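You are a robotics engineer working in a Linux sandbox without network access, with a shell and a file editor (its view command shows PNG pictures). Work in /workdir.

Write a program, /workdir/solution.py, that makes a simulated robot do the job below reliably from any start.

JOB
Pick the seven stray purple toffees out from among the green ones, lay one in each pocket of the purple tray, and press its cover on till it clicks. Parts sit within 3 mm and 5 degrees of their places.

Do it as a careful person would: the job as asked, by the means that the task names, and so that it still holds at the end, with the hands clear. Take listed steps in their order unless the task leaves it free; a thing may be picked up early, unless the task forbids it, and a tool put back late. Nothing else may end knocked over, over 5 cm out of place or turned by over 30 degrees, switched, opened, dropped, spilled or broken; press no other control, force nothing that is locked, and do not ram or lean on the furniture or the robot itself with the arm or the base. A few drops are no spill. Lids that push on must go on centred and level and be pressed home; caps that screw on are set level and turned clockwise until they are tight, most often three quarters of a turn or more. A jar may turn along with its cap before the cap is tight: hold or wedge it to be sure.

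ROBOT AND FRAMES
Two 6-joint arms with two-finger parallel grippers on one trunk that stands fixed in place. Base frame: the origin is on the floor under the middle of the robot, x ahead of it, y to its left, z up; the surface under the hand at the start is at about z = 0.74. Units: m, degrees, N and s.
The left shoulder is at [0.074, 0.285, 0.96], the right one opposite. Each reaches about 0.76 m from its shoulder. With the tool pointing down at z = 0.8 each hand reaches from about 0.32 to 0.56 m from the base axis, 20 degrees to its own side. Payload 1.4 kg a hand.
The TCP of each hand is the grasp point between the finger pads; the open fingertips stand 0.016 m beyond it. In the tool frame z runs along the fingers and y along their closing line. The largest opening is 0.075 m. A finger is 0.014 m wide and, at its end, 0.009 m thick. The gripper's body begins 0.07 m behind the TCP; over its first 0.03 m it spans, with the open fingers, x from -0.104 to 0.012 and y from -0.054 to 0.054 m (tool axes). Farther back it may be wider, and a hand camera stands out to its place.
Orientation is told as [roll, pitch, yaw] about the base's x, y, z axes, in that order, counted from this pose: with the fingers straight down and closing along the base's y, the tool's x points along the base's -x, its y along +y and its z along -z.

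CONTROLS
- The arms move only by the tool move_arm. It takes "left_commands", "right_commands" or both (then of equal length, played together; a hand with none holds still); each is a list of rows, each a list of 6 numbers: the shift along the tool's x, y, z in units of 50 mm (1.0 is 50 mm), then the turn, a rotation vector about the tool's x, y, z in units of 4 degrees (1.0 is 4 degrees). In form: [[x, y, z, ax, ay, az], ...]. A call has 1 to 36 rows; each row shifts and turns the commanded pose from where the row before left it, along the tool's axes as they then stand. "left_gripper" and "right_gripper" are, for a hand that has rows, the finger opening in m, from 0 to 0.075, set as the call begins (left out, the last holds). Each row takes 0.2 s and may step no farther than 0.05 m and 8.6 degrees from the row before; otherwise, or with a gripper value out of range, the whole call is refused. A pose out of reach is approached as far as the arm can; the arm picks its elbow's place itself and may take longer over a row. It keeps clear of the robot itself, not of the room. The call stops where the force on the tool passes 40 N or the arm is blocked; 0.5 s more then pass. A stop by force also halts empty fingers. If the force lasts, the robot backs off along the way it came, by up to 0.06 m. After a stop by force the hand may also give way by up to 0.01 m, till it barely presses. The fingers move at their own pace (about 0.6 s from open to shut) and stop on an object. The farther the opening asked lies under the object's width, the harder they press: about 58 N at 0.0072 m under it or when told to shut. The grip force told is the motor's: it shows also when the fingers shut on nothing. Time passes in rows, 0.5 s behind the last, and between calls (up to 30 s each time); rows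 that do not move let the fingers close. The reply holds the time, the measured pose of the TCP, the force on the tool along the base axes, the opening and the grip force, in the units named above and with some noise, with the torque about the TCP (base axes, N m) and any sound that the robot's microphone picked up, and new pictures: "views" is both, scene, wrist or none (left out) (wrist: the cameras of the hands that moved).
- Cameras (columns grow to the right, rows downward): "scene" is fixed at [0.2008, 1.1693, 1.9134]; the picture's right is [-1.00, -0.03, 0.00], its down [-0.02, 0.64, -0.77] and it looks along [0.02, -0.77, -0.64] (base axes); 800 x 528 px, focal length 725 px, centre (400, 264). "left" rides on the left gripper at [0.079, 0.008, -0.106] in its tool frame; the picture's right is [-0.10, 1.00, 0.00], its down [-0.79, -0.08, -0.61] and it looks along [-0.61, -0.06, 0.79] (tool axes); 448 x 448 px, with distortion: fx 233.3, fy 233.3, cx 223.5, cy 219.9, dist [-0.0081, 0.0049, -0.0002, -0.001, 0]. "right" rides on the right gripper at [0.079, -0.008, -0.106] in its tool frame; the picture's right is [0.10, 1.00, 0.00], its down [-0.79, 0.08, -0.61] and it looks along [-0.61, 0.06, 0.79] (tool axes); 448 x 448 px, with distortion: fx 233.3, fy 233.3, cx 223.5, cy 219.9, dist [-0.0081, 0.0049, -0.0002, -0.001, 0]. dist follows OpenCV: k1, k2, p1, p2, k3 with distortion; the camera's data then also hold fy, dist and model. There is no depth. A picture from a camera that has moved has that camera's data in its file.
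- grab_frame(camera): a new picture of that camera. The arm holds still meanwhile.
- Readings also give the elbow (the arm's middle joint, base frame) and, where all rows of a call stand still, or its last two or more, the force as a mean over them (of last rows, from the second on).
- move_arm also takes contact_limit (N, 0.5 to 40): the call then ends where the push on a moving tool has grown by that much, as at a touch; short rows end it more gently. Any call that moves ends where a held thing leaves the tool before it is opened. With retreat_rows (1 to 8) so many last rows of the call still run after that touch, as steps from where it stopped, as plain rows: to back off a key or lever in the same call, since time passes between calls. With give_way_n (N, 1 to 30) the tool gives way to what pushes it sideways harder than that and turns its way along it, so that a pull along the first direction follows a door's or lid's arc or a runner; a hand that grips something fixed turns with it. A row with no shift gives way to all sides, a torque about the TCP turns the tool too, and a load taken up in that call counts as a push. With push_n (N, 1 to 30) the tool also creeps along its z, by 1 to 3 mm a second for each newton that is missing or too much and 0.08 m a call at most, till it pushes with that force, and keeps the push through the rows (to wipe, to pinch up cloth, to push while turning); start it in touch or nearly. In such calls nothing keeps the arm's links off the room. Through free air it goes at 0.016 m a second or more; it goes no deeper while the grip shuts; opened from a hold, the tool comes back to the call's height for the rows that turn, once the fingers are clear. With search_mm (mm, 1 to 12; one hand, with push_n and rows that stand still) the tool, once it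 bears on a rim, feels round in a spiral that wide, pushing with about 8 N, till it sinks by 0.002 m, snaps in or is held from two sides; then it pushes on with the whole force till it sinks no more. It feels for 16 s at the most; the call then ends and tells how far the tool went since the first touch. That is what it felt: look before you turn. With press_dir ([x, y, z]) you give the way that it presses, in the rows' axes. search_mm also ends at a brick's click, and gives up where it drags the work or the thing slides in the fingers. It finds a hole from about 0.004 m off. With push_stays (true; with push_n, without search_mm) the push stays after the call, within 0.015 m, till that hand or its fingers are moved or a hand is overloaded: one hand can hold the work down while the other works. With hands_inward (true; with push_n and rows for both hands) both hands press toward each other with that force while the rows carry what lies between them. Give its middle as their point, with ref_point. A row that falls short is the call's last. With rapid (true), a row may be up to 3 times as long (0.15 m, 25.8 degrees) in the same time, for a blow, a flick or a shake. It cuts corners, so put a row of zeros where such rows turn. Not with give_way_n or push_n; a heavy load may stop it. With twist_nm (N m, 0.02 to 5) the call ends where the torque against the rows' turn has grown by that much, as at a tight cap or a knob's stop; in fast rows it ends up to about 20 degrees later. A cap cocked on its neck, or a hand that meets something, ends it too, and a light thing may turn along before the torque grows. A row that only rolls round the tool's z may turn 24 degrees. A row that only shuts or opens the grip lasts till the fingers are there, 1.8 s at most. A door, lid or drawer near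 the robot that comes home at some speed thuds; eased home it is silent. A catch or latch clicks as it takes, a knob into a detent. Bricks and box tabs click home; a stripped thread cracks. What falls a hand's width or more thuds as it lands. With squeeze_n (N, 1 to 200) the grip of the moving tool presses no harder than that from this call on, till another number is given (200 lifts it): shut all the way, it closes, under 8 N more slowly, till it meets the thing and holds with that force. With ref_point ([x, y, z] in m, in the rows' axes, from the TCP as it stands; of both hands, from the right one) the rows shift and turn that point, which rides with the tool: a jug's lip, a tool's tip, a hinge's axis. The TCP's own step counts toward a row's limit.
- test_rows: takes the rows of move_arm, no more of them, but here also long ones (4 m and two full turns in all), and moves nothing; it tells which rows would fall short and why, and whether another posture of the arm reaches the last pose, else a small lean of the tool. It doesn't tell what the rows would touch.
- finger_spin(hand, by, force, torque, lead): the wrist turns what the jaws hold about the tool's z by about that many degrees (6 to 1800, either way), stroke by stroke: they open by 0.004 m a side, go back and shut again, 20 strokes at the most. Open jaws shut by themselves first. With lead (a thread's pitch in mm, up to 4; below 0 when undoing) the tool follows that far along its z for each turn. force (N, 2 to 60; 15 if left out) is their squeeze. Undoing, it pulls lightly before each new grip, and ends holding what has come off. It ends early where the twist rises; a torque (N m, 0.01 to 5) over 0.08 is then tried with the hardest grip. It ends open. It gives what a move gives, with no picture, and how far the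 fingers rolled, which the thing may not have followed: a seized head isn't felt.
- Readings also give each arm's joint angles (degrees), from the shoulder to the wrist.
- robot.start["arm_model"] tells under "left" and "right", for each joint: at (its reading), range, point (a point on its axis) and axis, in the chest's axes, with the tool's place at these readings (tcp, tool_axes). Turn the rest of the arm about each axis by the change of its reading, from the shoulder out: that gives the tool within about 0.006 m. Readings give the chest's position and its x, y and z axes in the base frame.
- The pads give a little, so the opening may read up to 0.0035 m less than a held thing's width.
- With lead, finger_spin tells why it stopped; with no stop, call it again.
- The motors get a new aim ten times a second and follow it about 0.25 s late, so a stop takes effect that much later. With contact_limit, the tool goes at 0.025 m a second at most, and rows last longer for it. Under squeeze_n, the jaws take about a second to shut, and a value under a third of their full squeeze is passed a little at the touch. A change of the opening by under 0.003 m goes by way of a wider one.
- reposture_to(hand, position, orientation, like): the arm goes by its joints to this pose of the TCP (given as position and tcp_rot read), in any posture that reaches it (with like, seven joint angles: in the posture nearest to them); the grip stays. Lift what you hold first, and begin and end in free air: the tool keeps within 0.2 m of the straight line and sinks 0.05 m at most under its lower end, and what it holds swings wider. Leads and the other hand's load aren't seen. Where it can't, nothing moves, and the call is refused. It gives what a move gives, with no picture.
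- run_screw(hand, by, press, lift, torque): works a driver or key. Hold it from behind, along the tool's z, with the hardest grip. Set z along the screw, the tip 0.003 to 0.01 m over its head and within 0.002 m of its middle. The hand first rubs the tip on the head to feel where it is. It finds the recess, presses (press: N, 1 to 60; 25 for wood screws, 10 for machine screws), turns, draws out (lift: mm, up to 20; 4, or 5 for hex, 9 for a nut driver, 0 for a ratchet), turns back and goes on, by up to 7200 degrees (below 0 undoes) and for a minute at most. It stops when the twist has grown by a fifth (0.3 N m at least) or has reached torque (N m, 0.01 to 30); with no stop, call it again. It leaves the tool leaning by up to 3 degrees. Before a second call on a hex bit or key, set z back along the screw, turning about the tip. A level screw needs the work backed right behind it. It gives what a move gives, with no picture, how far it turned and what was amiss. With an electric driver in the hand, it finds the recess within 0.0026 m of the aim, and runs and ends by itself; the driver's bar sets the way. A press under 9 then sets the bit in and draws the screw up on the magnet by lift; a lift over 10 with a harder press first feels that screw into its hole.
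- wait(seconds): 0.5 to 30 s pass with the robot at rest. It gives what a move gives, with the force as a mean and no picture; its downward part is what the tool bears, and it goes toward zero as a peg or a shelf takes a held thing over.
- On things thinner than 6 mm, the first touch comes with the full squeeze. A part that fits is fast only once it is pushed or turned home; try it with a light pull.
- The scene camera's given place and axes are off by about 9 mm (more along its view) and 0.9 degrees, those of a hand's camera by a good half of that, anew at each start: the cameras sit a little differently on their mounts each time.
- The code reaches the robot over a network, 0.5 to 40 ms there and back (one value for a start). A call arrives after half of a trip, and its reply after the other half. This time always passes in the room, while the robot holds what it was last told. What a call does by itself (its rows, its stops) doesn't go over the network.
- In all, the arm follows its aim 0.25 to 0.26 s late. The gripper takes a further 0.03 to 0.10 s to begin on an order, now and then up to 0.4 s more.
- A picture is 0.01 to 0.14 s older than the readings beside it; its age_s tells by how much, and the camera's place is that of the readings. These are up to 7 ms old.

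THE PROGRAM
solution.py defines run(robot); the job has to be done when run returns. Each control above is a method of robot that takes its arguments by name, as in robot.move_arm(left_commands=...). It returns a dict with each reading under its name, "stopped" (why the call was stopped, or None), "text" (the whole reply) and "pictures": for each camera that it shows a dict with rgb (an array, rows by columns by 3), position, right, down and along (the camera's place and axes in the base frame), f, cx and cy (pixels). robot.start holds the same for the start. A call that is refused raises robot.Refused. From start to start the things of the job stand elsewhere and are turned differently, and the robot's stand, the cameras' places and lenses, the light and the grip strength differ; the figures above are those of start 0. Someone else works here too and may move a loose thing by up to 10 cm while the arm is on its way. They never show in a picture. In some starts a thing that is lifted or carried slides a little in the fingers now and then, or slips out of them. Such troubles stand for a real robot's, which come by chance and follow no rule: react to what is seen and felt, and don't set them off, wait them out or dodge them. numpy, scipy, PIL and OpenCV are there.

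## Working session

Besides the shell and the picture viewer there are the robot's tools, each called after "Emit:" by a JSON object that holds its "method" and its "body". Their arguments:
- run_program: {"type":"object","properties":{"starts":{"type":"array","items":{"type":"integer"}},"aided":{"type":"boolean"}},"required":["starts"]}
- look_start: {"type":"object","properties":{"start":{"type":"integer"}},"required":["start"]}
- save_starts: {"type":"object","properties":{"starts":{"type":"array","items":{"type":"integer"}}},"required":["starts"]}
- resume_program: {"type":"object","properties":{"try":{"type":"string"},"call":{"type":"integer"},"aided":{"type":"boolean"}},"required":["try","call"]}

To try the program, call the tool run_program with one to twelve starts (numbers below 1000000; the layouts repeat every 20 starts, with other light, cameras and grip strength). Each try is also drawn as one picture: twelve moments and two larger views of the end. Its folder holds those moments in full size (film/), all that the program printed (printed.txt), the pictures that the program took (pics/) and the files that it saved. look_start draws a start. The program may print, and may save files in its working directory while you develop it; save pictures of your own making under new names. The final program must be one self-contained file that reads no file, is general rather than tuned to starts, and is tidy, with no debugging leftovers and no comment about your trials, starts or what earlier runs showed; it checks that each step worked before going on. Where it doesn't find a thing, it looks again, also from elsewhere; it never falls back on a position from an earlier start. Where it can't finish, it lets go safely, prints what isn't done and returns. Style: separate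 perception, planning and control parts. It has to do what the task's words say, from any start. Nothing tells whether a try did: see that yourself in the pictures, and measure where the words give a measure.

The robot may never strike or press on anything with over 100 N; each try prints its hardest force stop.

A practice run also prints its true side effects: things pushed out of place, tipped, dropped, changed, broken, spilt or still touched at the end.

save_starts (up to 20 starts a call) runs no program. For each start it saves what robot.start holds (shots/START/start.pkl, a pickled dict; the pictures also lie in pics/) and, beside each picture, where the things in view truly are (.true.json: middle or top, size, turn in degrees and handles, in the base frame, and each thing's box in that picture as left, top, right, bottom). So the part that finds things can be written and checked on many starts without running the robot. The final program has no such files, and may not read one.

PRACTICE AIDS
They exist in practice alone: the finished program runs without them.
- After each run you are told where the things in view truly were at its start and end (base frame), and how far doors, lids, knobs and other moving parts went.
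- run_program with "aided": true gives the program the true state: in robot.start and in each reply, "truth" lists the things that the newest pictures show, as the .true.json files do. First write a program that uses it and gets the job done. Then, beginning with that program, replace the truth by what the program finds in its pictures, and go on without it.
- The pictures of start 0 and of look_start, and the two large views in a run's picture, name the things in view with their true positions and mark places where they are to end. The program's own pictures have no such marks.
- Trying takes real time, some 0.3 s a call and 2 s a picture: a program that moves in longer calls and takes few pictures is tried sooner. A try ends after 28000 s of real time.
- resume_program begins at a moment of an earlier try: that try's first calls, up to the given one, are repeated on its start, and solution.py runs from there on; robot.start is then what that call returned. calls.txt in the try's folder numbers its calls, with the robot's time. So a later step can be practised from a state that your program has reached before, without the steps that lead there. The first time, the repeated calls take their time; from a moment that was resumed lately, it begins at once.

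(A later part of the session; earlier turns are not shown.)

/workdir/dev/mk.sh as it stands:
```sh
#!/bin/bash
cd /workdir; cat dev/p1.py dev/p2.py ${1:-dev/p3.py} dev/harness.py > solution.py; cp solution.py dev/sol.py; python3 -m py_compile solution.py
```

Emit:
{"method": "run_program", "body": {"starts": [0,9,7,11,19]}}

```text
start 0: the program ran to its end; ended at 96 s after 79 calls; force stops 0; side effects: none; picture: runs/027_start0/film.png
truly, at the start (base frame, m): tasting tray middle [0.266, -0.291, 0.747], turned -78.0 degrees; purple toffee middle [0.201, 0.111, 0.752], turned -176.0 degrees; purple toffee middle [0.226, -0.034, 0.752], turned 180.0 degrees; purple toffee middle [0.285, 0.169, 0.752], turned 1.0 degrees; purple toffee middle [0.29, 0.069, 0.752], turned 146.0 degrees; purple toffee middle [0.323, -0.065, 0.752], turned -71.0 degrees; purple toffee middle [0.36, 0.139, 0.752], turned 21.0 degrees; purple toffee middle [0.398, 0.032, 0.752], turned -165.0 degrees; tray cover middle [0.484, -0.272, 0.765], turned -82.0 degrees; green toffee middle [0.236, 0.015, 0.752], turned -94.0 degrees; green toffee middle [0.319, 0.025, 0.752], turned 105.0 degrees; green toffee middle [0.315, -0.012, 0.752], turned -75.0 degrees; low sweet bin middle [0.303, 0.051, 0.765], turned -78.0 degrees; green toffee middle [0.212, 0.061, 0.752], turned 89.0 degrees; green toffee middle [0.276, 0.119, 0.752], turned -84.0 degrees; green toffee middle [0.367, 0.086, 0.752], turned -65.0 degrees
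truly, at the end (base frame, m): tasting tray middle [0.266, -0.291, 0.747], turned -78.0 degrees; purple toffee middle [0.201, 0.111, 0.752], turned -176.0 degrees; purple toffee middle [0.226, -0.034, 0.752], turned 180.0 degrees; purple toffee middle [0.285, 0.169, 0.752], turned 1.0 degrees; purple toffee middle [0.29, 0.069, 0.752], turned 146.0 degrees; purple toffee middle [0.323, -0.065, 0.752], turned -71.0 degrees; purple toffee middle [0.36, 0.139, 0.752], turned 21.0 degrees; purple toffee middle [0.398, 0.032, 0.752], turned -165.0 degrees; tray cover middle [0.266, -0.291, 0.771], turned -78.0 degrees; stand post middle [0.293, 0.375, 0.795], turned -90.0 degrees; lollipop sign middle [0.385, 0.34, 0.807], turned -90.0 degrees; stand post middle [0.293, 0.305, 0.795], turned -90.0 degrees; parts holder middle [0.338, 0.34, 0.75], turned -90.0 degrees; green toffee middle [0.247, -0.094, 0.752], turned 111.0 degrees; stand base middle [0.318, 0.565, 0.753], turned -90.0 degrees; green toffee middle [0.41, -0.065, 0.752], turned -82.0 degrees
drop 0.004
True
True

start 9: the program ran to its end; ended at 114 s after 99 calls; force stops 0; side effects: none; picture: runs/027_start9/film.png
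truly, at the start (base frame, m): tasting tray middle [0.238, -0.232, 0.747], turned -94.0 degrees; purple toffee middle [0.287, 0.138, 0.752], turned 172.0 degrees; purple toffee middle [0.283, -0.009, 0.752], turned 168.0 degrees; purple toffee middle [0.381, 0.178, 0.752], turned -11.0 degrees; purple toffee middle [0.366, 0.079, 0.752], turned 134.0 degrees; purple toffee middle [0.371, -0.059, 0.752], turned -83.0 degrees; purple toffee middle [0.448, 0.133, 0.752], turned 9.0 degrees; purple toffee middle [0.465, 0.02, 0.752], turned -177.0 degrees; tray cover middle [0.504, -0.283, 0.765], turned -58.0 degrees; stand post middle [0.293, 0.375, 0.795], turned -90.0 degrees; lollipop sign middle [0.385, 0.34, 0.807], turned -90.0 degrees; stand post middle [0.293, 0.305, 0.795], turned -90.0 degrees; parts holder middle [0.338, 0.34, 0.75], turned -90.0 degrees; stand base middle [0.318, 0.565, 0.753], turned -90.0 degrees; stand shelf middle [0.193, 0.565, 0.749], turned -90.0 degrees; green toffee middle [0.291, -0.072, 0.752], turned 99.0 degrees
truly, at the end (base frame, m): tasting tray middle [0.238, -0.232, 0.747], turned -94.0 degrees; purple toffee middle [0.287, 0.138, 0.752], turned 172.0 degrees; purple toffee middle [0.283, -0.009, 0.752], turned 168.0 degrees; purple toffee middle [0.381, 0.178, 0.752], turned -11.0 degrees; purple toffee middle [0.366, 0.079, 0.752], turned 134.0 degrees; purple toffee middle [0.371, -0.059, 0.752], turned -83.0 degrees; purple toffee middle [0.448, 0.133, 0.752], turned 9.0 degrees; purple toffee middle [0.465, 0.02, 0.752], turned -177.0 degrees; tray cover middle [0.238, -0.232, 0.771], turned -93.0 degrees; stand post middle [0.293, 0.375, 0.795], turned -90.0 degrees; green toffee middle [0.291, -0.072, 0.752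], turned 99.0 degrees; lollipop sign middle [0.385, 0.34, 0.807], turned -90.0 degrees; stand post middle [0.293, 0.305, 0.795], turned -90.0 degrees; parts holder middle [0.338, 0.34, 0.75], turned -90.0 degrees; green toffee middle [0.374, -0.006, 0.752], turned -87.0 degrees; green toffee middle [0.457, -0.077, 0.752], turned -94.0 degrees
drop 0.012
True
True

start 7: the program ran to its end; ended at 126 s after 100 calls; force stops 0; side effects: none; picture: runs/027_start7/film.png
truly, at the start (base frame, m): tasting tray middle [0.335, -0.53, 0.747], turned -64.0 degrees; purple toffee middle [0.24, -0.134, 0.752], turned 172.0 degrees; purple toffee middle [0.235, -0.281, 0.752], turned 168.0 degrees; purple toffee middle [0.334, -0.094, 0.752], turned -11.0 degrees; purple toffee middle [0.319, -0.193, 0.752], turned 134.0 degrees; purple toffee middle [0.322, -0.331, 0.752], turned -83.0 degrees; purple toffee middle [0.401, -0.139, 0.752], turned 9.0 degrees; purple toffee middle [0.417, -0.252, 0.752], turned -177.0 degrees; tray cover middle [0.602, -0.401, 0.765], turned -100.0 degrees; stand post middle [0.343, 0.055, 0.795], turned -90.0 degrees; green toffee middle [0.255, -0.079, 0.752], turned -89.0 degrees; green toffee middle [0.315, -0.141, 0.752], turned -96.0 degrees; green toffee middle [0.242, -0.344, 0.752], turned 99.0 degrees; stand post middle [0.343, 0.125, 0.795], turned -90.0 degrees; green toffee middle [0.408, -0.349, 0.752], turned -94.0 degrees; green toffee middle [0.241, -0.185, 0.752], turned 77.0 degrees
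truly, at the end (base frame, m): tasting tray middle [0.336, -0.53, 0.747], turned -64.0 degrees; purple toffee middle [0.24, -0.134, 0.752], turned 172.0 degrees; purple toffee middle [0.235, -0.281, 0.752], turned 168.0 degrees; purple toffee middle [0.334, -0.094, 0.752], turned -11.0 degrees; purple toffee middle [0.319, -0.193, 0.752], turned 134.0 degrees; purple toffee middle [0.322, -0.331, 0.752], turned -83.0 degrees; purple toffee middle [0.401, -0.139, 0.752], turned 9.0 degrees; purple toffee middle [0.417, -0.252, 0.752], turned -177.0 degrees; tray cover middle [0.336, -0.53, 0.771], turned 116.0 degrees; stand shelf middle [0.243, 0.315, 0.749], turned -90.0 degrees; green toffee middle [0.408, -0.349, 0.752], turned -94.0 degrees; stand base middle [0.368, 0.315, 0.753], turned -90.0 degrees; green toffee middle [0.242, -0.344, 0.752], turned 99.0 degrees; green toffee middle [0.413, -0.309, 0.752], turned 98.0 degrees; green toffee middle [0.326, -0.278, 0.752], turned -87.0 degrees; stand post middle [0.343, 0.125, 0.795], turned -90.0 degrees
drop 0.0
True
True

start 11: the program ran to its end; ended at 140 s after 116 calls; force stops 0; side effects: none; picture: runs/027_start11/film.png
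truly, at the start (base frame, m): tasting tray middle [0.277, -0.496, 0.747], turned -90.0 degrees; purple toffee middle [0.356, -0.102, 0.752], turned 162.0 degrees; purple toffee middle [0.325, -0.246, 0.752], turned 158.0 degrees; purple toffee middle [0.455, -0.079, 0.752], turned -21.0 degrees; purple toffee middle [0.423, -0.173, 0.752], turned 124.0 degrees; purple toffee middle [0.403, -0.31, 0.752], turned -93.0 degrees; purple toffee middle [0.514, -0.135, 0.752], turned -1.0 degrees; purple toffee middle [0.51, -0.249, 0.752], turned 173.0 degrees; tray cover middle [0.498, -0.56, 0.765], turned 108.0 degrees; stand post middle [0.343, 0.055, 0.795], turned -90.0 degrees; green toffee middle [0.322, -0.309, 0.752], turned 89.0 degrees; green toffee middle [0.38, -0.05, 0.752], turned -99.0 degrees; stand post middle [0.343, 0.125, 0.795], turned -90.0 degrees; green toffee middle [0.348, -0.152, 0.752], turned 67.0 degrees; lollipop sign middle [0.435, 0.09, 0.807], turned -90.0 degrees; parts holder middle [0.388, 0.09, 0.75], turned -90.0 degrees
truly, at the end (base frame, m): tasting tray middle [0.276, -0.496, 0.747], turned -90.0 degrees; purple toffee middle [0.356, -0.102, 0.752], turned 162.0 degrees; purple toffee middle [0.325, -0.246, 0.752], turned 158.0 degrees; purple toffee middle [0.455, -0.079, 0.752], turned -21.0 degrees; purple toffee middle [0.423, -0.173, 0.752], turned 124.0 degrees; purple toffee middle [0.403, -0.31, 0.752], turned -93.0 degrees; purple toffee middle [0.514, -0.135, 0.752], turned -1.0 degrees; purple toffee middle [0.51, -0.249, 0.752], turned 173.0 degrees; tray cover middle [0.276, -0.496, 0.771], turned 90.0 degrees; green toffee middle [0.322, -0.309, 0.752], turned 89.0 degrees; stand shelf middle [0.243,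 0.315, 0.749], turned -90.0 degrees; stand base middle [0.368, 0.315, 0.753], turned -90.0 degrees; green toffee middle [0.485, -0.343, 0.752], turned -104.0 degrees; green toffee middle [0.416, -0.258, 0.752], turned -97.0 degrees; green toffee middle [0.497, -0.304, 0.752], turned 88.0 degrees; stand post middle [0.343, 0.125, 0.795], turned -90.0 degrees
drop 0.0
True
True

start 19: the program ran to its end; ended at 124 s after 97 calls; force stops 0; side effects: none; picture: runs/027_start19/film.png
truly, at the start (base frame, m): tasting tray middle [0.256, -0.275, 0.747], turned -104.0 degrees; purple toffee middle [0.313, 0.119, 0.752], turned 174.0 degrees; purple toffee middle [0.312, -0.028, 0.752], turned 170.0 degrees; purple toffee middle [0.406, 0.162, 0.752], turned -9.0 degrees; purple toffee middle [0.394, 0.062, 0.752], turned 136.0 degrees; purple toffee middle [0.402, -0.075, 0.752], turned -81.0 degrees; purple toffee middle [0.474, 0.119, 0.752], turned 11.0 degrees; purple toffee middle [0.493, 0.006, 0.752], turned -175.0 degrees; tray cover middle [0.5, -0.277, 0.765], turned 157.0 degrees; stand post middle [0.293, 0.375, 0.795], turned -90.0 degrees; lollipop sign middle [0.385, 0.34, 0.807], turned -90.0 degrees; stand post middle [0.293, 0.305, 0.795], turned -90.0 degrees; parts holder middle [0.338, 0.34, 0.75], turned -90.0 degrees; stand base middle [0.318, 0.565, 0.753], turned -90.0 degrees; stand shelf middle [0.193, 0.565, 0.749], turned -90.0 degrees; green toffee middle [0.322, -0.091, 0.752], turned 101.0 degrees
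truly, at the end (base frame, m): tasting tray middle [0.256, -0.275, 0.747], turned -104.0 degrees; purple toffee middle [0.313, 0.119, 0.752], turned 174.0 degrees; purple toffee middle [0.312, -0.028, 0.752], turned 170.0 degrees; purple toffee middle [0.406, 0.162, 0.752], turned -9.0 degrees; purple toffee middle [0.394, 0.062, 0.752], turned 136.0 degrees; purple toffee middle [0.402, -0.075, 0.752], turned -81.0 degrees; purple toffee middle [0.474, 0.119, 0.752], turned 11.0 degrees; purple toffee middle [0.493, 0.006, 0.752], turned -175.0 degrees; tray cover middle [0.256, -0.275, 0.771], turned -104.0 degrees; stand post middle [0.293, 0.375, 0.795], turned -90.0 degrees; lollipop sign middle [0.385, 0.34, 0.807], turned -90.0 degrees; stand post middle [0.293, 0.305, 0.795], turned -90.0 degrees; green toffee middle [0.322, -0.091, 0.752], turned 101.0 degrees; parts holder middle [0.338, 0.34, 0.75], turned -90.0 degrees; stand base middle [0.318, 0.565, 0.753], turned -90.0 degrees; stand shelf middle [0.193, 0.565, 0.749], turned -90.0 degrees
drop 0.004
True
Trying again: the load slipped out
True
```

```bash
cd /workdir; cat runs/01[89]*/printed.txt runs/02[0-3]*/printed.txt | sort | uniq -c | sort -rn; for f in runs/02[0-3]*/trace.txt; do grep -H "left the tool" $f | grep -v centre_toffee | cut -c1-150; done; grep -c slipped runs/02[0-3]*/trace.txt | grep -v ":0"; dev/mk.sh; rm -rf runs/026_*/log.pkl runs/027_*/pics
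```

```text
     34 Trying again: the grip missed
     32 Trying again: the hand won't settle over the pocket
     29 Trying again: a toffee is gone
     27 Done.
     26 Trying again: the tray has moved
      8 Trying again: there is no way to grip a toffee
      5 Trying again: the hand won't settle
      3 Not done: 1 pockets lack a toffee, and the cover is off.
      2 Trying again: the fingers met something
      2 Trying again: the cover didn't click
      2 Not done: 3 pockets lack a toffee, and the cover is off.
      2 Not done: 2 pockets lack a toffee, and the cover is off.
      1 Trying again: the load slipped out
      1 Trying again: no empty pocket is within reach
runs/020_start8/trace.txt:636 835.6 persist>move_on>fill_pocket>pick>grip r [0.2289, -0.3296, 0.7822] [0.4, 17.8, 10.7] F[-0.8, 0.0, 1.4] w0.0092 g0.2
runs/023_start37/trace.txt:736 1037.8 persist>take_cover>rise r [0.4599, -0.3036, 0.8298] [-0.8, 11.3, -30.2] F[-0.5, 0.1, 1.0] w0.0002 g0.8 stopped i
runs/020_start17/trace.txt:1
runs/021_start10/trace.txt:2
runs/021_start17/trace.txt:2
runs/021_start19/trace.txt:1
runs/021_start25/trace.txt:1
runs/021_start9/trace.txt:2
runs/023_start18/trace.txt:1
runs/023_start24/trace.txt:1
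runs/023_start27/trace.txt:1
runs/023_start33/trace.txt:7
runs/023_start37/trace.txt:12
```

Emit:
{"method": "run_program", "body": {"starts": [40,41,43,45,47,48,49,51,53,54,56,59]}}

```text
start 40: the program ran to its end; ended at 616 s after 503 calls; force stops 0; side effects: none; picture: runs/028_start40/film.png
truly, at the start (base frame, m): tasting tray middle [0.266, -0.291, 0.747], turned -78.0 degrees; purple toffee middle [0.201, 0.111, 0.752], turned -176.0 degrees; purple toffee middle [0.226, -0.034, 0.752], turned 180.0 degrees; purple toffee middle [0.285, 0.169, 0.752], turned 1.0 degrees; purple toffee middle [0.29, 0.069, 0.752], turned 146.0 degrees; purple toffee middle [0.323, -0.065, 0.752], turned -71.0 degrees; purple toffee middle [0.36, 0.139, 0.752], turned 21.0 degrees; purple toffee middle [0.398, 0.032, 0.752], turned -165.0 degrees; tray cover middle [0.484, -0.272, 0.765], turned -82.0 degrees; stand post middle [0.293, 0.375, 0.795], turned -90.0 degrees; lollipop sign middle [0.385, 0.34, 0.807], turned -90.0 degrees; stand post middle [0.293, 0.305, 0.795], turned -90.0 degrees; parts holder middle [0.338, 0.34, 0.75], turned -90.0 degrees; green toffee middle [0.247, -0.094, 0.752], turned 111.0 degrees; stand base middle [0.318, 0.565, 0.753], turned -90.0 degrees; green toffee middle [0.359, 0.193, 0.752], turned 103.0 degrees
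truly, at the end (base frame, m): tasting tray middle [0.284, -0.286, 0.747], turned -79.0 degrees; purple toffee middle [0.311, -0.235, 0.754], turned 101.0 degrees; purple toffee middle [0.235, -0.227, 0.754], turned 101.0 degrees; purple toffee middle [0.326, -0.323, 0.754], turned -78.0 degrees; purple toffee middle [0.262, -0.359, 0.754], turned 102.0 degrees; purple toffee middle [0.318, -0.28, 0.754], turned -79.0 degrees; purple toffee middle [0.252, -0.315, 0.754], turned 102.0 degrees; purple toffee middle [0.243, -0.27, 0.754], turned -79.0 degrees; tray cover middle [0.284, -0.286, 0.771], turned -79.0 degrees; green toffee middle [0.271, -0.088, 0.752], turned 111.0 degrees; green toffee middle [0.435, -0.059, 0.752], turned -82.0 degrees; green toffee middle [0.339, -0.006, 0.752], turned -75.0 degrees; green toffee middle [0.431, -0.018, 0.752], turned 110.0 degrees; green toffee middle [0.382, 0.199, 0.752], turned 103.0 degrees; green toffee middle [0.228, 0.173, 0.752], turned -77.0 degrees; green toffee middle [0.261, 0.021, 0.752], turned -94.0 degrees
Trying again: no empty pocket is within reach
Trying again: the load slipped out
Done.

start 41: the program ran to its end; ended at 1011 s after 737 calls; force stops 0; side effects: none; picture: runs/028_start41/film.png
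truly, at the start (base frame, m): tasting tray middle [0.253, -0.243, 0.747], turned -88.0 degrees; purple toffee middle [0.249, 0.159, 0.752], turned 159.0 degrees; purple toffee middle [0.212, 0.017, 0.752], turned 155.0 degrees; purple toffee middle [0.35, 0.177, 0.752], turned -24.0 degrees; purple toffee middle [0.314, 0.084, 0.752], turned 121.0 degrees; purple toffee middle [0.287, -0.052, 0.752], turned -96.0 degrees; purple toffee middle [0.405, 0.118, 0.752], turned -4.0 degrees; purple toffee middle [0.396, 0.005, 0.752], turned 170.0 degrees; tray cover middle [0.461, -0.261, 0.765], turned -79.0 degrees; stand post middle [0.293, 0.375, 0.795], turned -90.0 degrees; lollipop sign middle [0.385, 0.34, 0.807], turned -90.0 degrees; stand post middle [0.293, 0.305, 0.795], turned -90.0 degrees; parts holder middle [0.338, 0.34, 0.75], turned -90.0 degrees; stand base middle [0.318, 0.565, 0.753], turned -90.0 degrees; stand shelf middle [0.193, 0.565, 0.749], turned -90.0 degrees; green toffee middle [0.276, 0.209, 0.752], turned -102.0 degrees
truly, at the end (base frame, m): tasting tray middle [0.273, -0.244, 0.747], turned -88.0 degrees; purple toffee middle [0.235, -0.223, 0.754], turned 94.0 degrees; purple toffee middle [0.24, -0.311, 0.754], turned 92.0 degrees; purple toffee middle [0.238, -0.267, 0.754], turned -90.0 degrees; purple toffee middle [0.308, -0.243, 0.754], turned 92.0 degrees; purple toffee middle [0.306, -0.198, 0.754], turned -88.0 degrees; purple toffee middle [0.234, -0.179, 0.754], turned -89.0 degrees; purple toffee middle [0.31, -0.287, 0.754], turned 92.0 degrees; tray cover middle [0.273, -0.244, 0.771], turned -88.0 degrees; green toffee middle [0.368, -0.088, 0.752], turned -107.0 degrees; green toffee middle [0.381, -0.05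, 0.752], turned 85.0 degrees; parts holder middle [0.338, 0.34, 0.75], turned -90.0 degrees; green toffee middle [0.207, -0.047, 0.752], turned 86.0 degrees; green toffee middle [0.302, -0.001, 0.752], turned -100.0 degrees; green toffee middle [0.322, 0.032, 0.752], turned 80.0 degrees; green toffee middle [0.277, 0.209, 0.752], turned -102.0 degrees
Trying again: the fingers met something
Trying again: the fingers met something
Trying again: the cover has caught on the tray's edge
Done.

start 43: the program ran to its end; ended at 685 s after 529 calls; force stops 0; side effects: none; picture: runs/028_start43/film.png
truly, at the start (base frame, m): tasting tray middle [0.241, -0.348, 0.747], turned -88.0 degrees; purple toffee middle [0.252, 0.051, 0.752], turned 175.0 degrees; purple toffee middle [0.255, -0.096, 0.752], turned 171.0 degrees; purple toffee middle [0.344, 0.096, 0.752], turned -8.0 degrees; purple toffee middle [0.334, -0.004, 0.752], turned 137.0 degrees; purple toffee middle [0.346, -0.141, 0.752], turned -80.0 degrees; purple toffee middle [0.413, 0.055, 0.752], turned 12.0 degrees; purple toffee middle [0.435, -0.057, 0.752], turned -174.0 degrees; tray cover middle [0.511, -0.36, 0.765], turned 128.0 degrees; green toffee middle [0.273, -0.049, 0.752], turned -103.0 degrees; green toffee middle [0.256, 0.0, 0.752], turned 80.0 degrees; low sweet bin middle [0.344, -0.024, 0.765], turned -87.0 degrees; green toffee middle [0.356, -0.052, 0.752], turned 96.0 degrees; green toffee middle [0.327, 0.048, 0.752], turned -93.0 degrees; green toffee middle [0.346, -0.088, 0.752], turned -84.0 degrees; green toffee middle [0.264, 0.107, 0.752], turned -86.0 degrees
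truly, at the end (base frame, m): tasting tray middle [0.27, -0.347, 0.747], turned -89.0 degrees; purple toffee middle [0.307, -0.392, 0.754], turned 91.0 degrees; purple toffee middle [0.233, -0.284, 0.754], turned 91.0 degrees; purple toffee middle [0.236, -0.412, 0.754], turned 91.0 degrees; purple toffee middle [0.305, -0.346, 0.754], turned 92.0 degrees; purple toffee middle [0.234, -0.326, 0.754], turned 91.0 degrees; purple toffee middle [0.235, -0.37, 0.754], turned 92.0 degrees; tray cover middle [0.27, -0.347, 0.771], turned 91.0 degrees; green toffee middle [0.346, -0.088, 0.752], turned -84.0 degrees; green toffee middle [0.356, -0.052, 0.752], turned 96.0 degrees; low sweet bin middle [0.344, -0.024, 0.765], turned -87.0 degrees; green toffee middle [0.436, -0.114, 0.752], turned 101.0 degrees; green toffee middle [0.273, -0.049, 0.752], turned -103.0 degrees; green toffee middle [0.433, -0.155, 0.752], turned -91.0 degrees; green toffee middle [0.412, 0.001, 0.752], turned -74.0 degrees; green toffee middle [0.267, -0.159, 0.752], turned 102.0 degrees
Done.

start 45: the program ran to its end; ended at 795 s after 605 calls; force stops 0; side effects: none; picture: runs/028_start45/film.png
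truly, at the start (base frame, m): tasting tray middle [0.242, -0.296, 0.747], turned -79.0 degrees; purple toffee middle [0.231, 0.143, 0.752], turned 176.0 degrees; purple toffee middle [0.235, -0.004, 0.752], turned 172.0 degrees; purple toffee middle [0.322, 0.189, 0.752], turned -7.0 degrees; purple toffee middle [0.313, 0.09, 0.752], turned 138.0 degrees; purple toffee middle [0.326, -0.048, 0.752], turned -79.0 degrees; purple toffee middle [0.392, 0.149, 0.752], turned 13.0 degrees; purple toffee middle [0.415, 0.037, 0.752], turned -173.0 degrees; tray cover middle [0.538, -0.272, 0.765], turned -20.0 degrees; green toffee middle [0.252, 0.044, 0.752], turned -102.0 degrees; green toffee middle [0.326, 0.005, 0.752], turned -83.0 degrees; green toffee middle [0.335, 0.042, 0.752], turned 97.0 degrees; green toffee middle [0.235, 0.093, 0.752], turned 81.0 degrees; low sweet bin middle [0.324, 0.069, 0.765], turned -86.0 degrees; green toffee middle [0.247, -0.066, 0.752], turned 103.0 degrees; green toffee middle [0.306, 0.141, 0.752], turned -92.0 degrees
truly, at the end (base frame, m): tasting tray middle [0.27, -0.289, 0.747], turned -80.0 degrees; purple toffee middle [0.306, -0.283, 0.754], turned 99.0 degrees; purple toffee middle [0.239, -0.318, 0.754], turned 103.0 degrees; purple toffee middle [0.247, -0.361, 0.754], turned -79.0 degrees; purple toffee middle [0.296, -0.24, 0.754], turned 100.0 degrees; purple toffee middle [0.23, -0.274, 0.754], turned -79.0 degrees; purple toffee middle [0.222, -0.23, 0.754], turned 99.0 degrees; purple toffee middle [0.312, -0.326, 0.754], turned 99.0 degrees; tray cover middle [0.27, -0.289, 0.771], turned 100.0 degrees; green toffee middle [0.325, 0.005, 0.752], turned -83.0 degrees; green toffee middle [0.415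, -0.02, 0.752], turned 102.0 degrees; green toffee middle [0.413, -0.06, 0.752], turned -90.0 degrees; green toffee middle [0.335, 0.042, 0.752], turned 97.0 degrees; low sweet bin middle [0.323, 0.069, 0.765], turned -86.0 degrees; green toffee middle [0.247, -0.066, 0.752], turned 103.0 degrees; green toffee middle [0.252, 0.044, 0.752], turned -104.0 degrees
Trying again: the fingers met something
Done.

start 47: the program ran to its end; ended at 647 s after 528 calls; force stops 0; side effects: none; picture: runs/028_start47/film.png
truly, at the start (base frame, m): tasting tray middle [0.335, -0.53, 0.747], turned -64.0 degrees; purple toffee middle [0.24, -0.134, 0.752], turned 172.0 degrees; purple toffee middle [0.235, -0.281, 0.752], turned 168.0 degrees; purple toffee middle [0.334, -0.094, 0.752], turned -11.0 degrees; purple toffee middle [0.319, -0.193, 0.752], turned 134.0 degrees; purple toffee middle [0.322, -0.331, 0.752], turned -83.0 degrees; purple toffee middle [0.401, -0.139, 0.752], turned 9.0 degrees; purple toffee middle [0.417, -0.252, 0.752], turned -177.0 degrees; tray cover middle [0.602, -0.401, 0.765], turned -100.0 degrees; stand post middle [0.343, 0.055, 0.795], turned -90.0 degrees; green toffee middle [0.255, -0.079, 0.752], turned -89.0 degrees; green toffee middle [0.242, -0.344, 0.752], turned 99.0 degrees; green toffee middle [0.315, -0.141, 0.752], turned -96.0 degrees; green toffee middle [0.326, -0.278, 0.752], turned -87.0 degrees; stand post middle [0.343, 0.125, 0.795], turned -90.0 degrees; green toffee middle [0.408, -0.349, 0.752], turned -94.0 degrees
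truly, at the end (base frame, m): tasting tray middle [0.335, -0.53, 0.747], turned -64.0 degrees; purple toffee middle [0.292, -0.526, 0.754], turned 118.0 degrees; purple toffee middle [0.274, -0.486, 0.754], turned 116.0 degrees; purple toffee middle [0.388, -0.553, 0.754], turned -63.0 degrees; purple toffee middle [0.333, -0.607, 0.754], turned 117.0 degrees; purple toffee middle [0.313, -0.566, 0.754], turned -63.0 degrees; purple toffee middle [0.368, -0.513, 0.754], turned 116.0 degrees; purple toffee middle [0.348, -0.473, 0.754], turned 116.0 degrees; tray cover middle [0.335, -0.53, 0.771], turned -64.0 degrees; stand shelf middle [0.243, 0.315, 0.749], turned -90.0 degrees; green toffee middle [0.408, -0.349, 0.752], turned -94.0 degrees; stand base middle [0.368, 0.315, 0.753], turned -90.0 degrees; green toffee middle [0.242, -0.344, 0.752], turned 99.0 degrees; green toffee middle [0.413, -0.309, 0.752], turned 98.0 degrees; green toffee middle [0.326, -0.278, 0.752], turned -87.0 degrees; stand post middle [0.343, 0.125, 0.795], turned -90.0 degrees
Done.

start 48: the program ran to its end; ended at 841 s after 638 calls; force stops 0; side effects: none; picture: runs/028_start48/film.png
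truly, at the start (base frame, m): tasting tray middle [0.25, -0.301, 0.747], turned -80.0 degrees; purple toffee middle [0.303, 0.105, 0.752], turned 172.0 degrees; purple toffee middle [0.297, -0.041, 0.752], turned 168.0 degrees; purple toffee middle [0.397, 0.145, 0.752], turned -11.0 degrees; purple toffee middle [0.382, 0.046, 0.752], turned 134.0 degrees; purple toffee middle [0.385, -0.092, 0.752], turned -83.0 degrees; purple toffee middle [0.464, 0.099, 0.752], turned 9.0 degrees; purple toffee middle [0.479, -0.014, 0.752], turned -177.0 degrees; tray cover middle [0.513, -0.289, 0.765], turned 28.0 degrees; stand post middle [0.293, 0.375, 0.795], turned -90.0 degrees; lollipop sign middle [0.385, 0.34, 0.807], turned -90.0 degrees; stand post middle [0.293, 0.305, 0.795], turned -90.0 degrees; parts holder middle [0.338, 0.34, 0.75], turned -90.0 degrees; stand base middle [0.318, 0.565, 0.753], turned -90.0 degrees; green toffee middle [0.304, -0.105, 0.752], turned 99.0 degrees; stand shelf middle [0.193, 0.565, 0.749], turned -90.0 degrees
truly, at the end (base frame, m): tasting tray middle [0.278, -0.297, 0.747], turned -80.0 degrees; purple toffee middle [0.313, -0.291, 0.754], turned 98.0 degrees; purple toffee middle [0.253, -0.369, 0.754], turned 100.0 degrees; purple toffee middle [0.238, -0.281, 0.754], turned 101.0 degrees; purple toffee middle [0.306, -0.247, 0.754], turned 99.0 degrees; purple toffee middle [0.23, -0.236, 0.754], turned 99.0 degrees; purple toffee middle [0.246, -0.325, 0.754], turned 100.0 degrees; purple toffee middle [0.321, -0.333, 0.754], turned 100.0 degrees; tray cover middle [0.278, -0.297, 0.771], turned -80.0 degrees; lollipop sign middle [0.385, 0.34, 0.807], turned -90.0 degrees; green toffee middle [0.304, -0.105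, 0.752], turned 99.0 degrees; parts holder middle [0.338, 0.34, 0.75], turned -90.0 degrees; green toffee middle [0.47, -0.111, 0.752], turned -94.0 degrees; green toffee middle [0.388, -0.039, 0.752], turned -87.0 degrees; green toffee middle [0.319, 0.16, 0.752], turned -89.0 degrees; green toffee middle [0.476, -0.071, 0.752], turned 98.0 degrees
Done.

start 49: the program ran to its end; ended at 922 s after 674 calls; force stops 0; side effects: none; picture: runs/028_start49/film.png
truly, at the start (base frame, m): tasting tray middle [0.238, -0.232, 0.747], turned -94.0 degrees; purple toffee middle [0.287, 0.138, 0.752], turned 172.0 degrees; purple toffee middle [0.283, -0.009, 0.752], turned 168.0 degrees; purple toffee middle [0.381, 0.178, 0.752], turned -11.0 degrees; purple toffee middle [0.366, 0.079, 0.752], turned 134.0 degrees; purple toffee middle [0.371, -0.059, 0.752], turned -83.0 degrees; purple toffee middle [0.448, 0.133, 0.752], turned 9.0 degrees; purple toffee middle [0.465, 0.02, 0.752], turned -177.0 degrees; tray cover middle [0.504, -0.283, 0.765], turned -58.0 degrees; green toffee middle [0.302, 0.037, 0.752], turned -106.0 degrees; green toffee middle [0.288, 0.087, 0.752], turned 77.0 degrees; green toffee middle [0.374, -0.006, 0.752], turned -87.0 degrees; green toffee middle [0.291, -0.072, 0.752], turned 99.0 degrees; green toffee middle [0.385, 0.03, 0.752], turned 93.0 degrees; low sweet bin middle [0.375, 0.058, 0.765], turned -90.0 degrees; green toffee middle [0.362, 0.131, 0.752], turned -96.0 degrees
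truly, at the end (base frame, m): tasting tray middle [0.263, -0.234, 0.747], turned -93.0 degrees; purple toffee middle [0.302, -0.193, 0.754], turned 86.0 degrees; purple toffee middle [0.299, -0.235, 0.754], turned 89.0 degrees; purple toffee middle [0.226, -0.253, 0.754], turned 88.0 degrees; purple toffee middle [0.298, -0.279, 0.754], turned 87.0 degrees; purple toffee middle [0.232, -0.165, 0.754], turned -93.0 degrees; purple toffee middle [0.224, -0.298, 0.754], turned 86.0 degrees; purple toffee middle [0.228, -0.209, 0.754], turned 86.0 degrees; tray cover middle [0.263, -0.234, 0.771], turned -93.0 degrees; stand post middle [0.293, 0.305, 0.795], turned -90.0 degrees; green toffee middle [0.29, -0.072, 0.752], turned 99.0 degrees; parts holder middle [0.338, 0.34, 0.75], turned -90.0 degrees; green toffee middle [0.456, -0.077, 0.752], turned -94.0 degrees; green toffee middle [0.373, -0.004, 0.752], turned -88.0 degrees; green toffee middle [0.461, -0.037, 0.752], turned 98.0 degrees; green toffee middle [0.302, 0.037, 0.752], turned -106.0 degrees
Done.

start 51: the program ran to its end; ended at 814 s after 637 calls; force stops 0; side effects: none; picture: runs/028_start51/film.png
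truly, at the start (base frame, m): tasting tray middle [0.276, -0.496, 0.747], turned -90.0 degrees; purple toffee middle [0.356, -0.102, 0.752], turned 162.0 degrees; purple toffee middle [0.325, -0.246, 0.752], turned 158.0 degrees; purple toffee middle [0.455, -0.079, 0.752], turned -21.0 degrees; purple toffee middle [0.423, -0.174, 0.752], turned 124.0 degrees; purple toffee middle [0.403, -0.31, 0.752], turned -93.0 degrees; purple toffee middle [0.514, -0.135, 0.752], turned -1.0 degrees; purple toffee middle [0.51, -0.249, 0.752], turned 173.0 degrees; tray cover middle [0.498, -0.56, 0.765], turned 108.0 degrees; brown lollipop middle [0.334, 0.497, 0.788], turned -129.0 degrees; stand base middle [0.368, 0.315, 0.753], turned -90.0 degrees; orange lollipop middle [0.271, 0.5, 0.788], turned 137.0 degrees; green lollipop middle [0.401, 0.496, 0.788], turned -35.0 degrees; stand shelf middle [0.243, 0.315, 0.749], turned -90.0 degrees; purple lollipop middle [0.465, 0.499, 0.788], turned 59.0 degrees; green toffee middle [0.322, -0.309, 0.752], turned 89.0 degrees
truly, at the end (base frame, m): tasting tray middle [0.276, -0.496, 0.747], turned -90.0 degrees; purple toffee middle [0.24, -0.561, 0.754], turned 90.0 degrees; purple toffee middle [0.24, -0.429, 0.754], turned 91.0 degrees; purple toffee middle [0.311, -0.541, 0.754], turned 87.0 degrees; purple toffee middle [0.312, -0.452, 0.754], turned 91.0 degrees; purple toffee middle [0.311, -0.497, 0.754], turned -91.0 degrees; purple toffee middle [0.24, -0.517, 0.754], turned 90.0 degrees; purple toffee middle [0.24, -0.474, 0.754], turned 90.0 degrees; tray cover middle [0.276, -0.496, 0.771], turned 90.0 degrees; green toffee middle [0.322, -0.309, 0.752], turned 89.0 degrees; green toffee middle [0.485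, -0.343, 0.752], turned -104.0 degrees; green toffee middle [0.416, -0.259, 0.752], turned -97.0 degrees; green toffee middle [0.497, -0.304, 0.752], turned 88.0 degrees; green toffee middle [0.353, -0.204, 0.752], turned -116.0 degrees; green toffee middle [0.434, -0.225, 0.752], turned 83.0 degrees; low sweet bin middle [0.429, -0.196, 0.765], turned -100.0 degrees
Trying again: the fingers met something
Trying again: the fingers met something
Done.

start 53: the program ran to its end; ended at 635 s after 512 calls; force stops 0; side effects: none; picture: runs/028_start53/film.png
truly, at the start (base frame, m): tasting tray middle [0.246, -0.289, 0.747], turned -77.0 degrees; purple toffee middle [0.188, 0.124, 0.752], turned 177.0 degrees; purple toffee middle [0.195, -0.023, 0.752], turned 173.0 degrees; purple toffee middle [0.278, 0.172, 0.752], turned -6.0 degrees; purple toffee middle [0.272, 0.072, 0.752], turned 139.0 degrees; purple toffee middle [0.287, -0.065, 0.752], turned -78.0 degrees; purple toffee middle [0.349, 0.133, 0.752], turned 14.0 degrees; purple toffee middle [0.374, 0.021, 0.752], turned -172.0 degrees; tray cover middle [0.506, -0.282, 0.765], turned -42.0 degrees; green toffee middle [0.286, -0.012, 0.752], turned -82.0 degrees; green toffee middle [0.295, 0.025, 0.752], turned 98.0 degrees; low sweet bin middle [0.282, 0.052, 0.765], turned -85.0 degrees; green toffee middle [0.211, 0.025, 0.752], turned -101.0 degrees; green toffee middle [0.208, -0.085, 0.752], turned 104.0 degrees; green toffee middle [0.376, -0.036, 0.752], turned 103.0 degrees; green toffee middle [0.349, 0.079, 0.752], turned -72.0 degrees
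truly, at the end (base frame, m): tasting tray middle [0.285, -0.282, 0.747], turned -78.0 degrees; purple toffee middle [0.31, -0.229, 0.754], turned 102.0 degrees; purple toffee middle [0.235, -0.224, 0.754], turned 102.0 degrees; purple toffee middle [0.329, -0.319, 0.754], turned -78.0 degrees; purple toffee middle [0.254, -0.313, 0.754], turned 102.0 degrees; purple toffee middle [0.245, -0.269, 0.754], turned -78.0 degrees; purple toffee middle [0.32, -0.276, 0.754], turned -79.0 degrees; purple toffee middle [0.265, -0.355, 0.754], turned 102.0 degrees; tray cover middle [0.285, -0.282, 0.771], turned -78.0 degrees; lollipop sign middle [0.385, 0.34, 0.807], turned -90.0 degrees; green toffee middle [0.242, -0.082, 0.752], turned 104.0 degrees; parts holder middle [0.338, 0.34, 0.75], turned -90.0 degrees; green toffee middle [0.408, -0.072, 0.752], turned -89.0 degrees; green toffee middle [0.319, -0.009, 0.752], turned -82.0 degrees; green toffee middle [0.409, -0.031, 0.752], turned 103.0 degrees; green toffee middle [0.23, 0.183, 0.752], turned -83.0 degrees
Done.

start 54: the program ran to its end; ended at 648 s after 543 calls; force stops 0; side effects: none; picture: runs/028_start54/film.png
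truly, at the start (base frame, m): tasting tray middle [0.267, -0.292, 0.747], turned -79.0 degrees; purple toffee middle [0.241, 0.098, 0.752], turned 172.0 degrees; purple toffee middle [0.235, -0.049, 0.752], turned 168.0 degrees; purple toffee middle [0.336, 0.137, 0.752], turned -11.0 degrees; purple toffee middle [0.32, 0.038, 0.752], turned 134.0 degrees; purple toffee middle [0.323, -0.1, 0.752], turned -83.0 degrees; purple toffee middle [0.402, 0.091, 0.752], turned 9.0 degrees; purple toffee middle [0.417, -0.022, 0.752], turned -177.0 degrees; tray cover middle [0.518, -0.296, 0.765], turned 40.0 degrees; green toffee middle [0.256, -0.003, 0.752], turned -106.0 degrees; green toffee middle [0.242, 0.047, 0.752], turned 77.0 degrees; low sweet bin middle [0.329, 0.017, 0.765], turned -90.0 degrees; green toffee middle [0.316, 0.09, 0.752], turned -96.0 degrees; green toffee middle [0.339, -0.011, 0.752], turned 93.0 degrees; green toffee middle [0.326, -0.047, 0.752], turned -87.0 degrees; green toffee middle [0.398, 0.038, 0.752], turned -77.0 degrees
truly, at the end (base frame, m): tasting tray middle [0.284, -0.288, 0.747], turned -79.0 degrees; purple toffee middle [0.242, -0.273, 0.754], turned 99.0 degrees; purple toffee middle [0.236, -0.231, 0.754], turned 101.0 degrees; purple toffee middle [0.327, -0.326, 0.754], turned -79.0 degrees; purple toffee middle [0.311, -0.24, 0.754], turned 101.0 degrees; purple toffee middle [0.26, -0.361, 0.754], turned -79.0 degrees; purple toffee middle [0.319, -0.283, 0.754], turned -79.0 degrees; purple toffee middle [0.252, -0.316, 0.754], turned 100.0 degrees; tray cover middle [0.284, -0.288, 0.771], turned 101.0 degrees; green toffee middle [0.326, -0.047, 0.752], turned -88.0 degrees; green toffee middle [0.339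, -0.011, 0.752], turned 92.0 degrees; low sweet bin middle [0.329, 0.017, 0.765], turned -91.0 degrees; green toffee middle [0.414, -0.079, 0.752], turned 97.0 degrees; green toffee middle [0.398, 0.038, 0.752], turned -78.0 degrees; green toffee middle [0.256, -0.003, 0.752], turned -107.0 degrees; green toffee middle [0.409, -0.119, 0.752], turned -95.0 degrees
Done.

start 56: the program ran to its end; ended at 845 s after 653 calls; force stops 0; side effects: none; picture: runs/028_start56/film.png
truly, at the start (base frame, m): tasting tray middle [0.24, -0.27, 0.747], turned -88.0 degrees; purple toffee middle [0.217, 0.1, 0.752], turned 175.0 degrees; purple toffee middle [0.22, -0.047, 0.752], turned 171.0 degrees; purple toffee middle [0.309, 0.145, 0.752], turned -8.0 degrees; purple toffee middle [0.299, 0.045, 0.752], turned 137.0 degrees; purple toffee middle [0.31, -0.092, 0.752], turned -80.0 degrees; purple toffee middle [0.378, 0.103, 0.752], turned 12.0 degrees; purple toffee middle [0.4, -0.009, 0.752], turned -174.0 degrees; tray cover middle [0.443, -0.309, 0.765], turned -98.0 degrees; stand post middle [0.293, 0.375, 0.795], turned -90.0 degrees; lollipop sign middle [0.385, 0.34, 0.807], turned -90.0 degrees; stand post middle [0.293, 0.305, 0.795], turned -90.0 degrees; parts holder middle [0.338, 0.34, 0.75], turned -90.0 degrees; stand base middle [0.318, 0.565, 0.753], turned -90.0 degrees; stand shelf middle [0.193, 0.565, 0.749], turned -90.0 degrees; green toffee middle [0.397, -0.106, 0.752], turned -91.0 degrees
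truly, at the end (base frame, m): tasting tray middle [0.254, -0.269, 0.747], turned -88.0 degrees; purple toffee middle [0.292, -0.311, 0.754], turned 92.0 degrees; purple toffee middle [0.288, -0.224, 0.754], turned 92.0 degrees; purple toffee middle [0.216, -0.248, 0.754], turned 94.0 degrees; purple toffee middle [0.291, -0.268, 0.754], turned 90.0 degrees; purple toffee middle [0.214, -0.205, 0.754], turned -86.0 degrees; purple toffee middle [0.218, -0.292, 0.754], turned 93.0 degrees; purple toffee middle [0.221, -0.337, 0.754], turned -89.0 degrees; tray cover middle [0.254, -0.269, 0.771], turned -88.0 degrees; stand post middle [0.293, 0.375, 0.795], turned -90.0 degrees; green toffee middle [0.245, -0.109, 0.752], turned 102.0 degrees; stand post middle [0.293, 0.305, 0.795], turned -90.0 degrees; green toffee middle [0.411, -0.105, 0.752], turned -91.0 degrees; parts holder middle [0.338, 0.34, 0.75], turned -90.0 degrees; green toffee middle [0.324, -0.039, 0.752], turned -84.0 degrees; green toffee middle [0.413, -0.064, 0.752], turned 101.0 degrees
Done.

start 59: the program ran to its end; ended at 784 s after 601 calls; force stops 0; side effects: none; picture: runs/028_start59/film.png
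truly, at the start (base frame, m): tasting tray middle [0.256, -0.275, 0.747], turned -104.0 degrees; purple toffee middle [0.313, 0.119, 0.752], turned 174.0 degrees; purple toffee middle [0.312, -0.028, 0.752], turned 170.0 degrees; purple toffee middle [0.406, 0.162, 0.752], turned -9.0 degrees; purple toffee middle [0.394, 0.062, 0.752], turned 136.0 degrees; purple toffee middle [0.402, -0.075, 0.752], turned -81.0 degrees; purple toffee middle [0.474, 0.119, 0.752], turned 11.0 degrees; purple toffee middle [0.493, 0.006, 0.752], turned -175.0 degrees; tray cover middle [0.5, -0.277, 0.765], turned 157.0 degrees; stand post middle [0.293, 0.375, 0.795], turned -90.0 degrees; lollipop sign middle [0.385, 0.34, 0.807], turned -90.0 degrees; stand post middle [0.293, 0.305, 0.795], turned -90.0 degrees; parts holder middle [0.338, 0.34, 0.75], turned -90.0 degrees; green toffee middle [0.322, -0.091, 0.752], turned 101.0 degrees; stand base middle [0.318, 0.565, 0.753], turned -90.0 degrees; stand shelf middle [0.193, 0.565, 0.749], turned -90.0 degrees
truly, at the end (base frame, m): tasting tray middle [0.284, -0.282, 0.747], turned -104.0 degrees; purple toffee middle [0.31, -0.334, 0.754], turned 76.0 degrees; purple toffee middle [0.243, -0.296, 0.754], turned 77.0 degrees; purple toffee middle [0.255, -0.252, 0.754], turned -102.0 degrees; purple toffee middle [0.32, -0.292, 0.754], turned 76.0 degrees; purple toffee middle [0.233, -0.337, 0.754], turned -102.0 degrees; purple toffee middle [0.267, -0.21, 0.754], turned -105.0 degrees; purple toffee middle [0.328, -0.249, 0.754], turned 76.0 degrees; tray cover middle [0.284, -0.282, 0.771], turned -104.0 degrees; stand post middle [0.293, 0.375, 0.795], turned -90.0 degrees; lollipop sign middle [0.385, 0.34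, 0.807], turned -90.0 degrees; stand post middle [0.293, 0.305, 0.795], turned -90.0 degrees; green toffee middle [0.322, -0.091, 0.752], turned 101.0 degrees; parts holder middle [0.338, 0.34, 0.75], turned -90.0 degrees; stand base middle [0.318, 0.565, 0.753], turned -90.0 degrees; green toffee middle [0.488, -0.091, 0.752], turned -92.0 degrees
Done.
```

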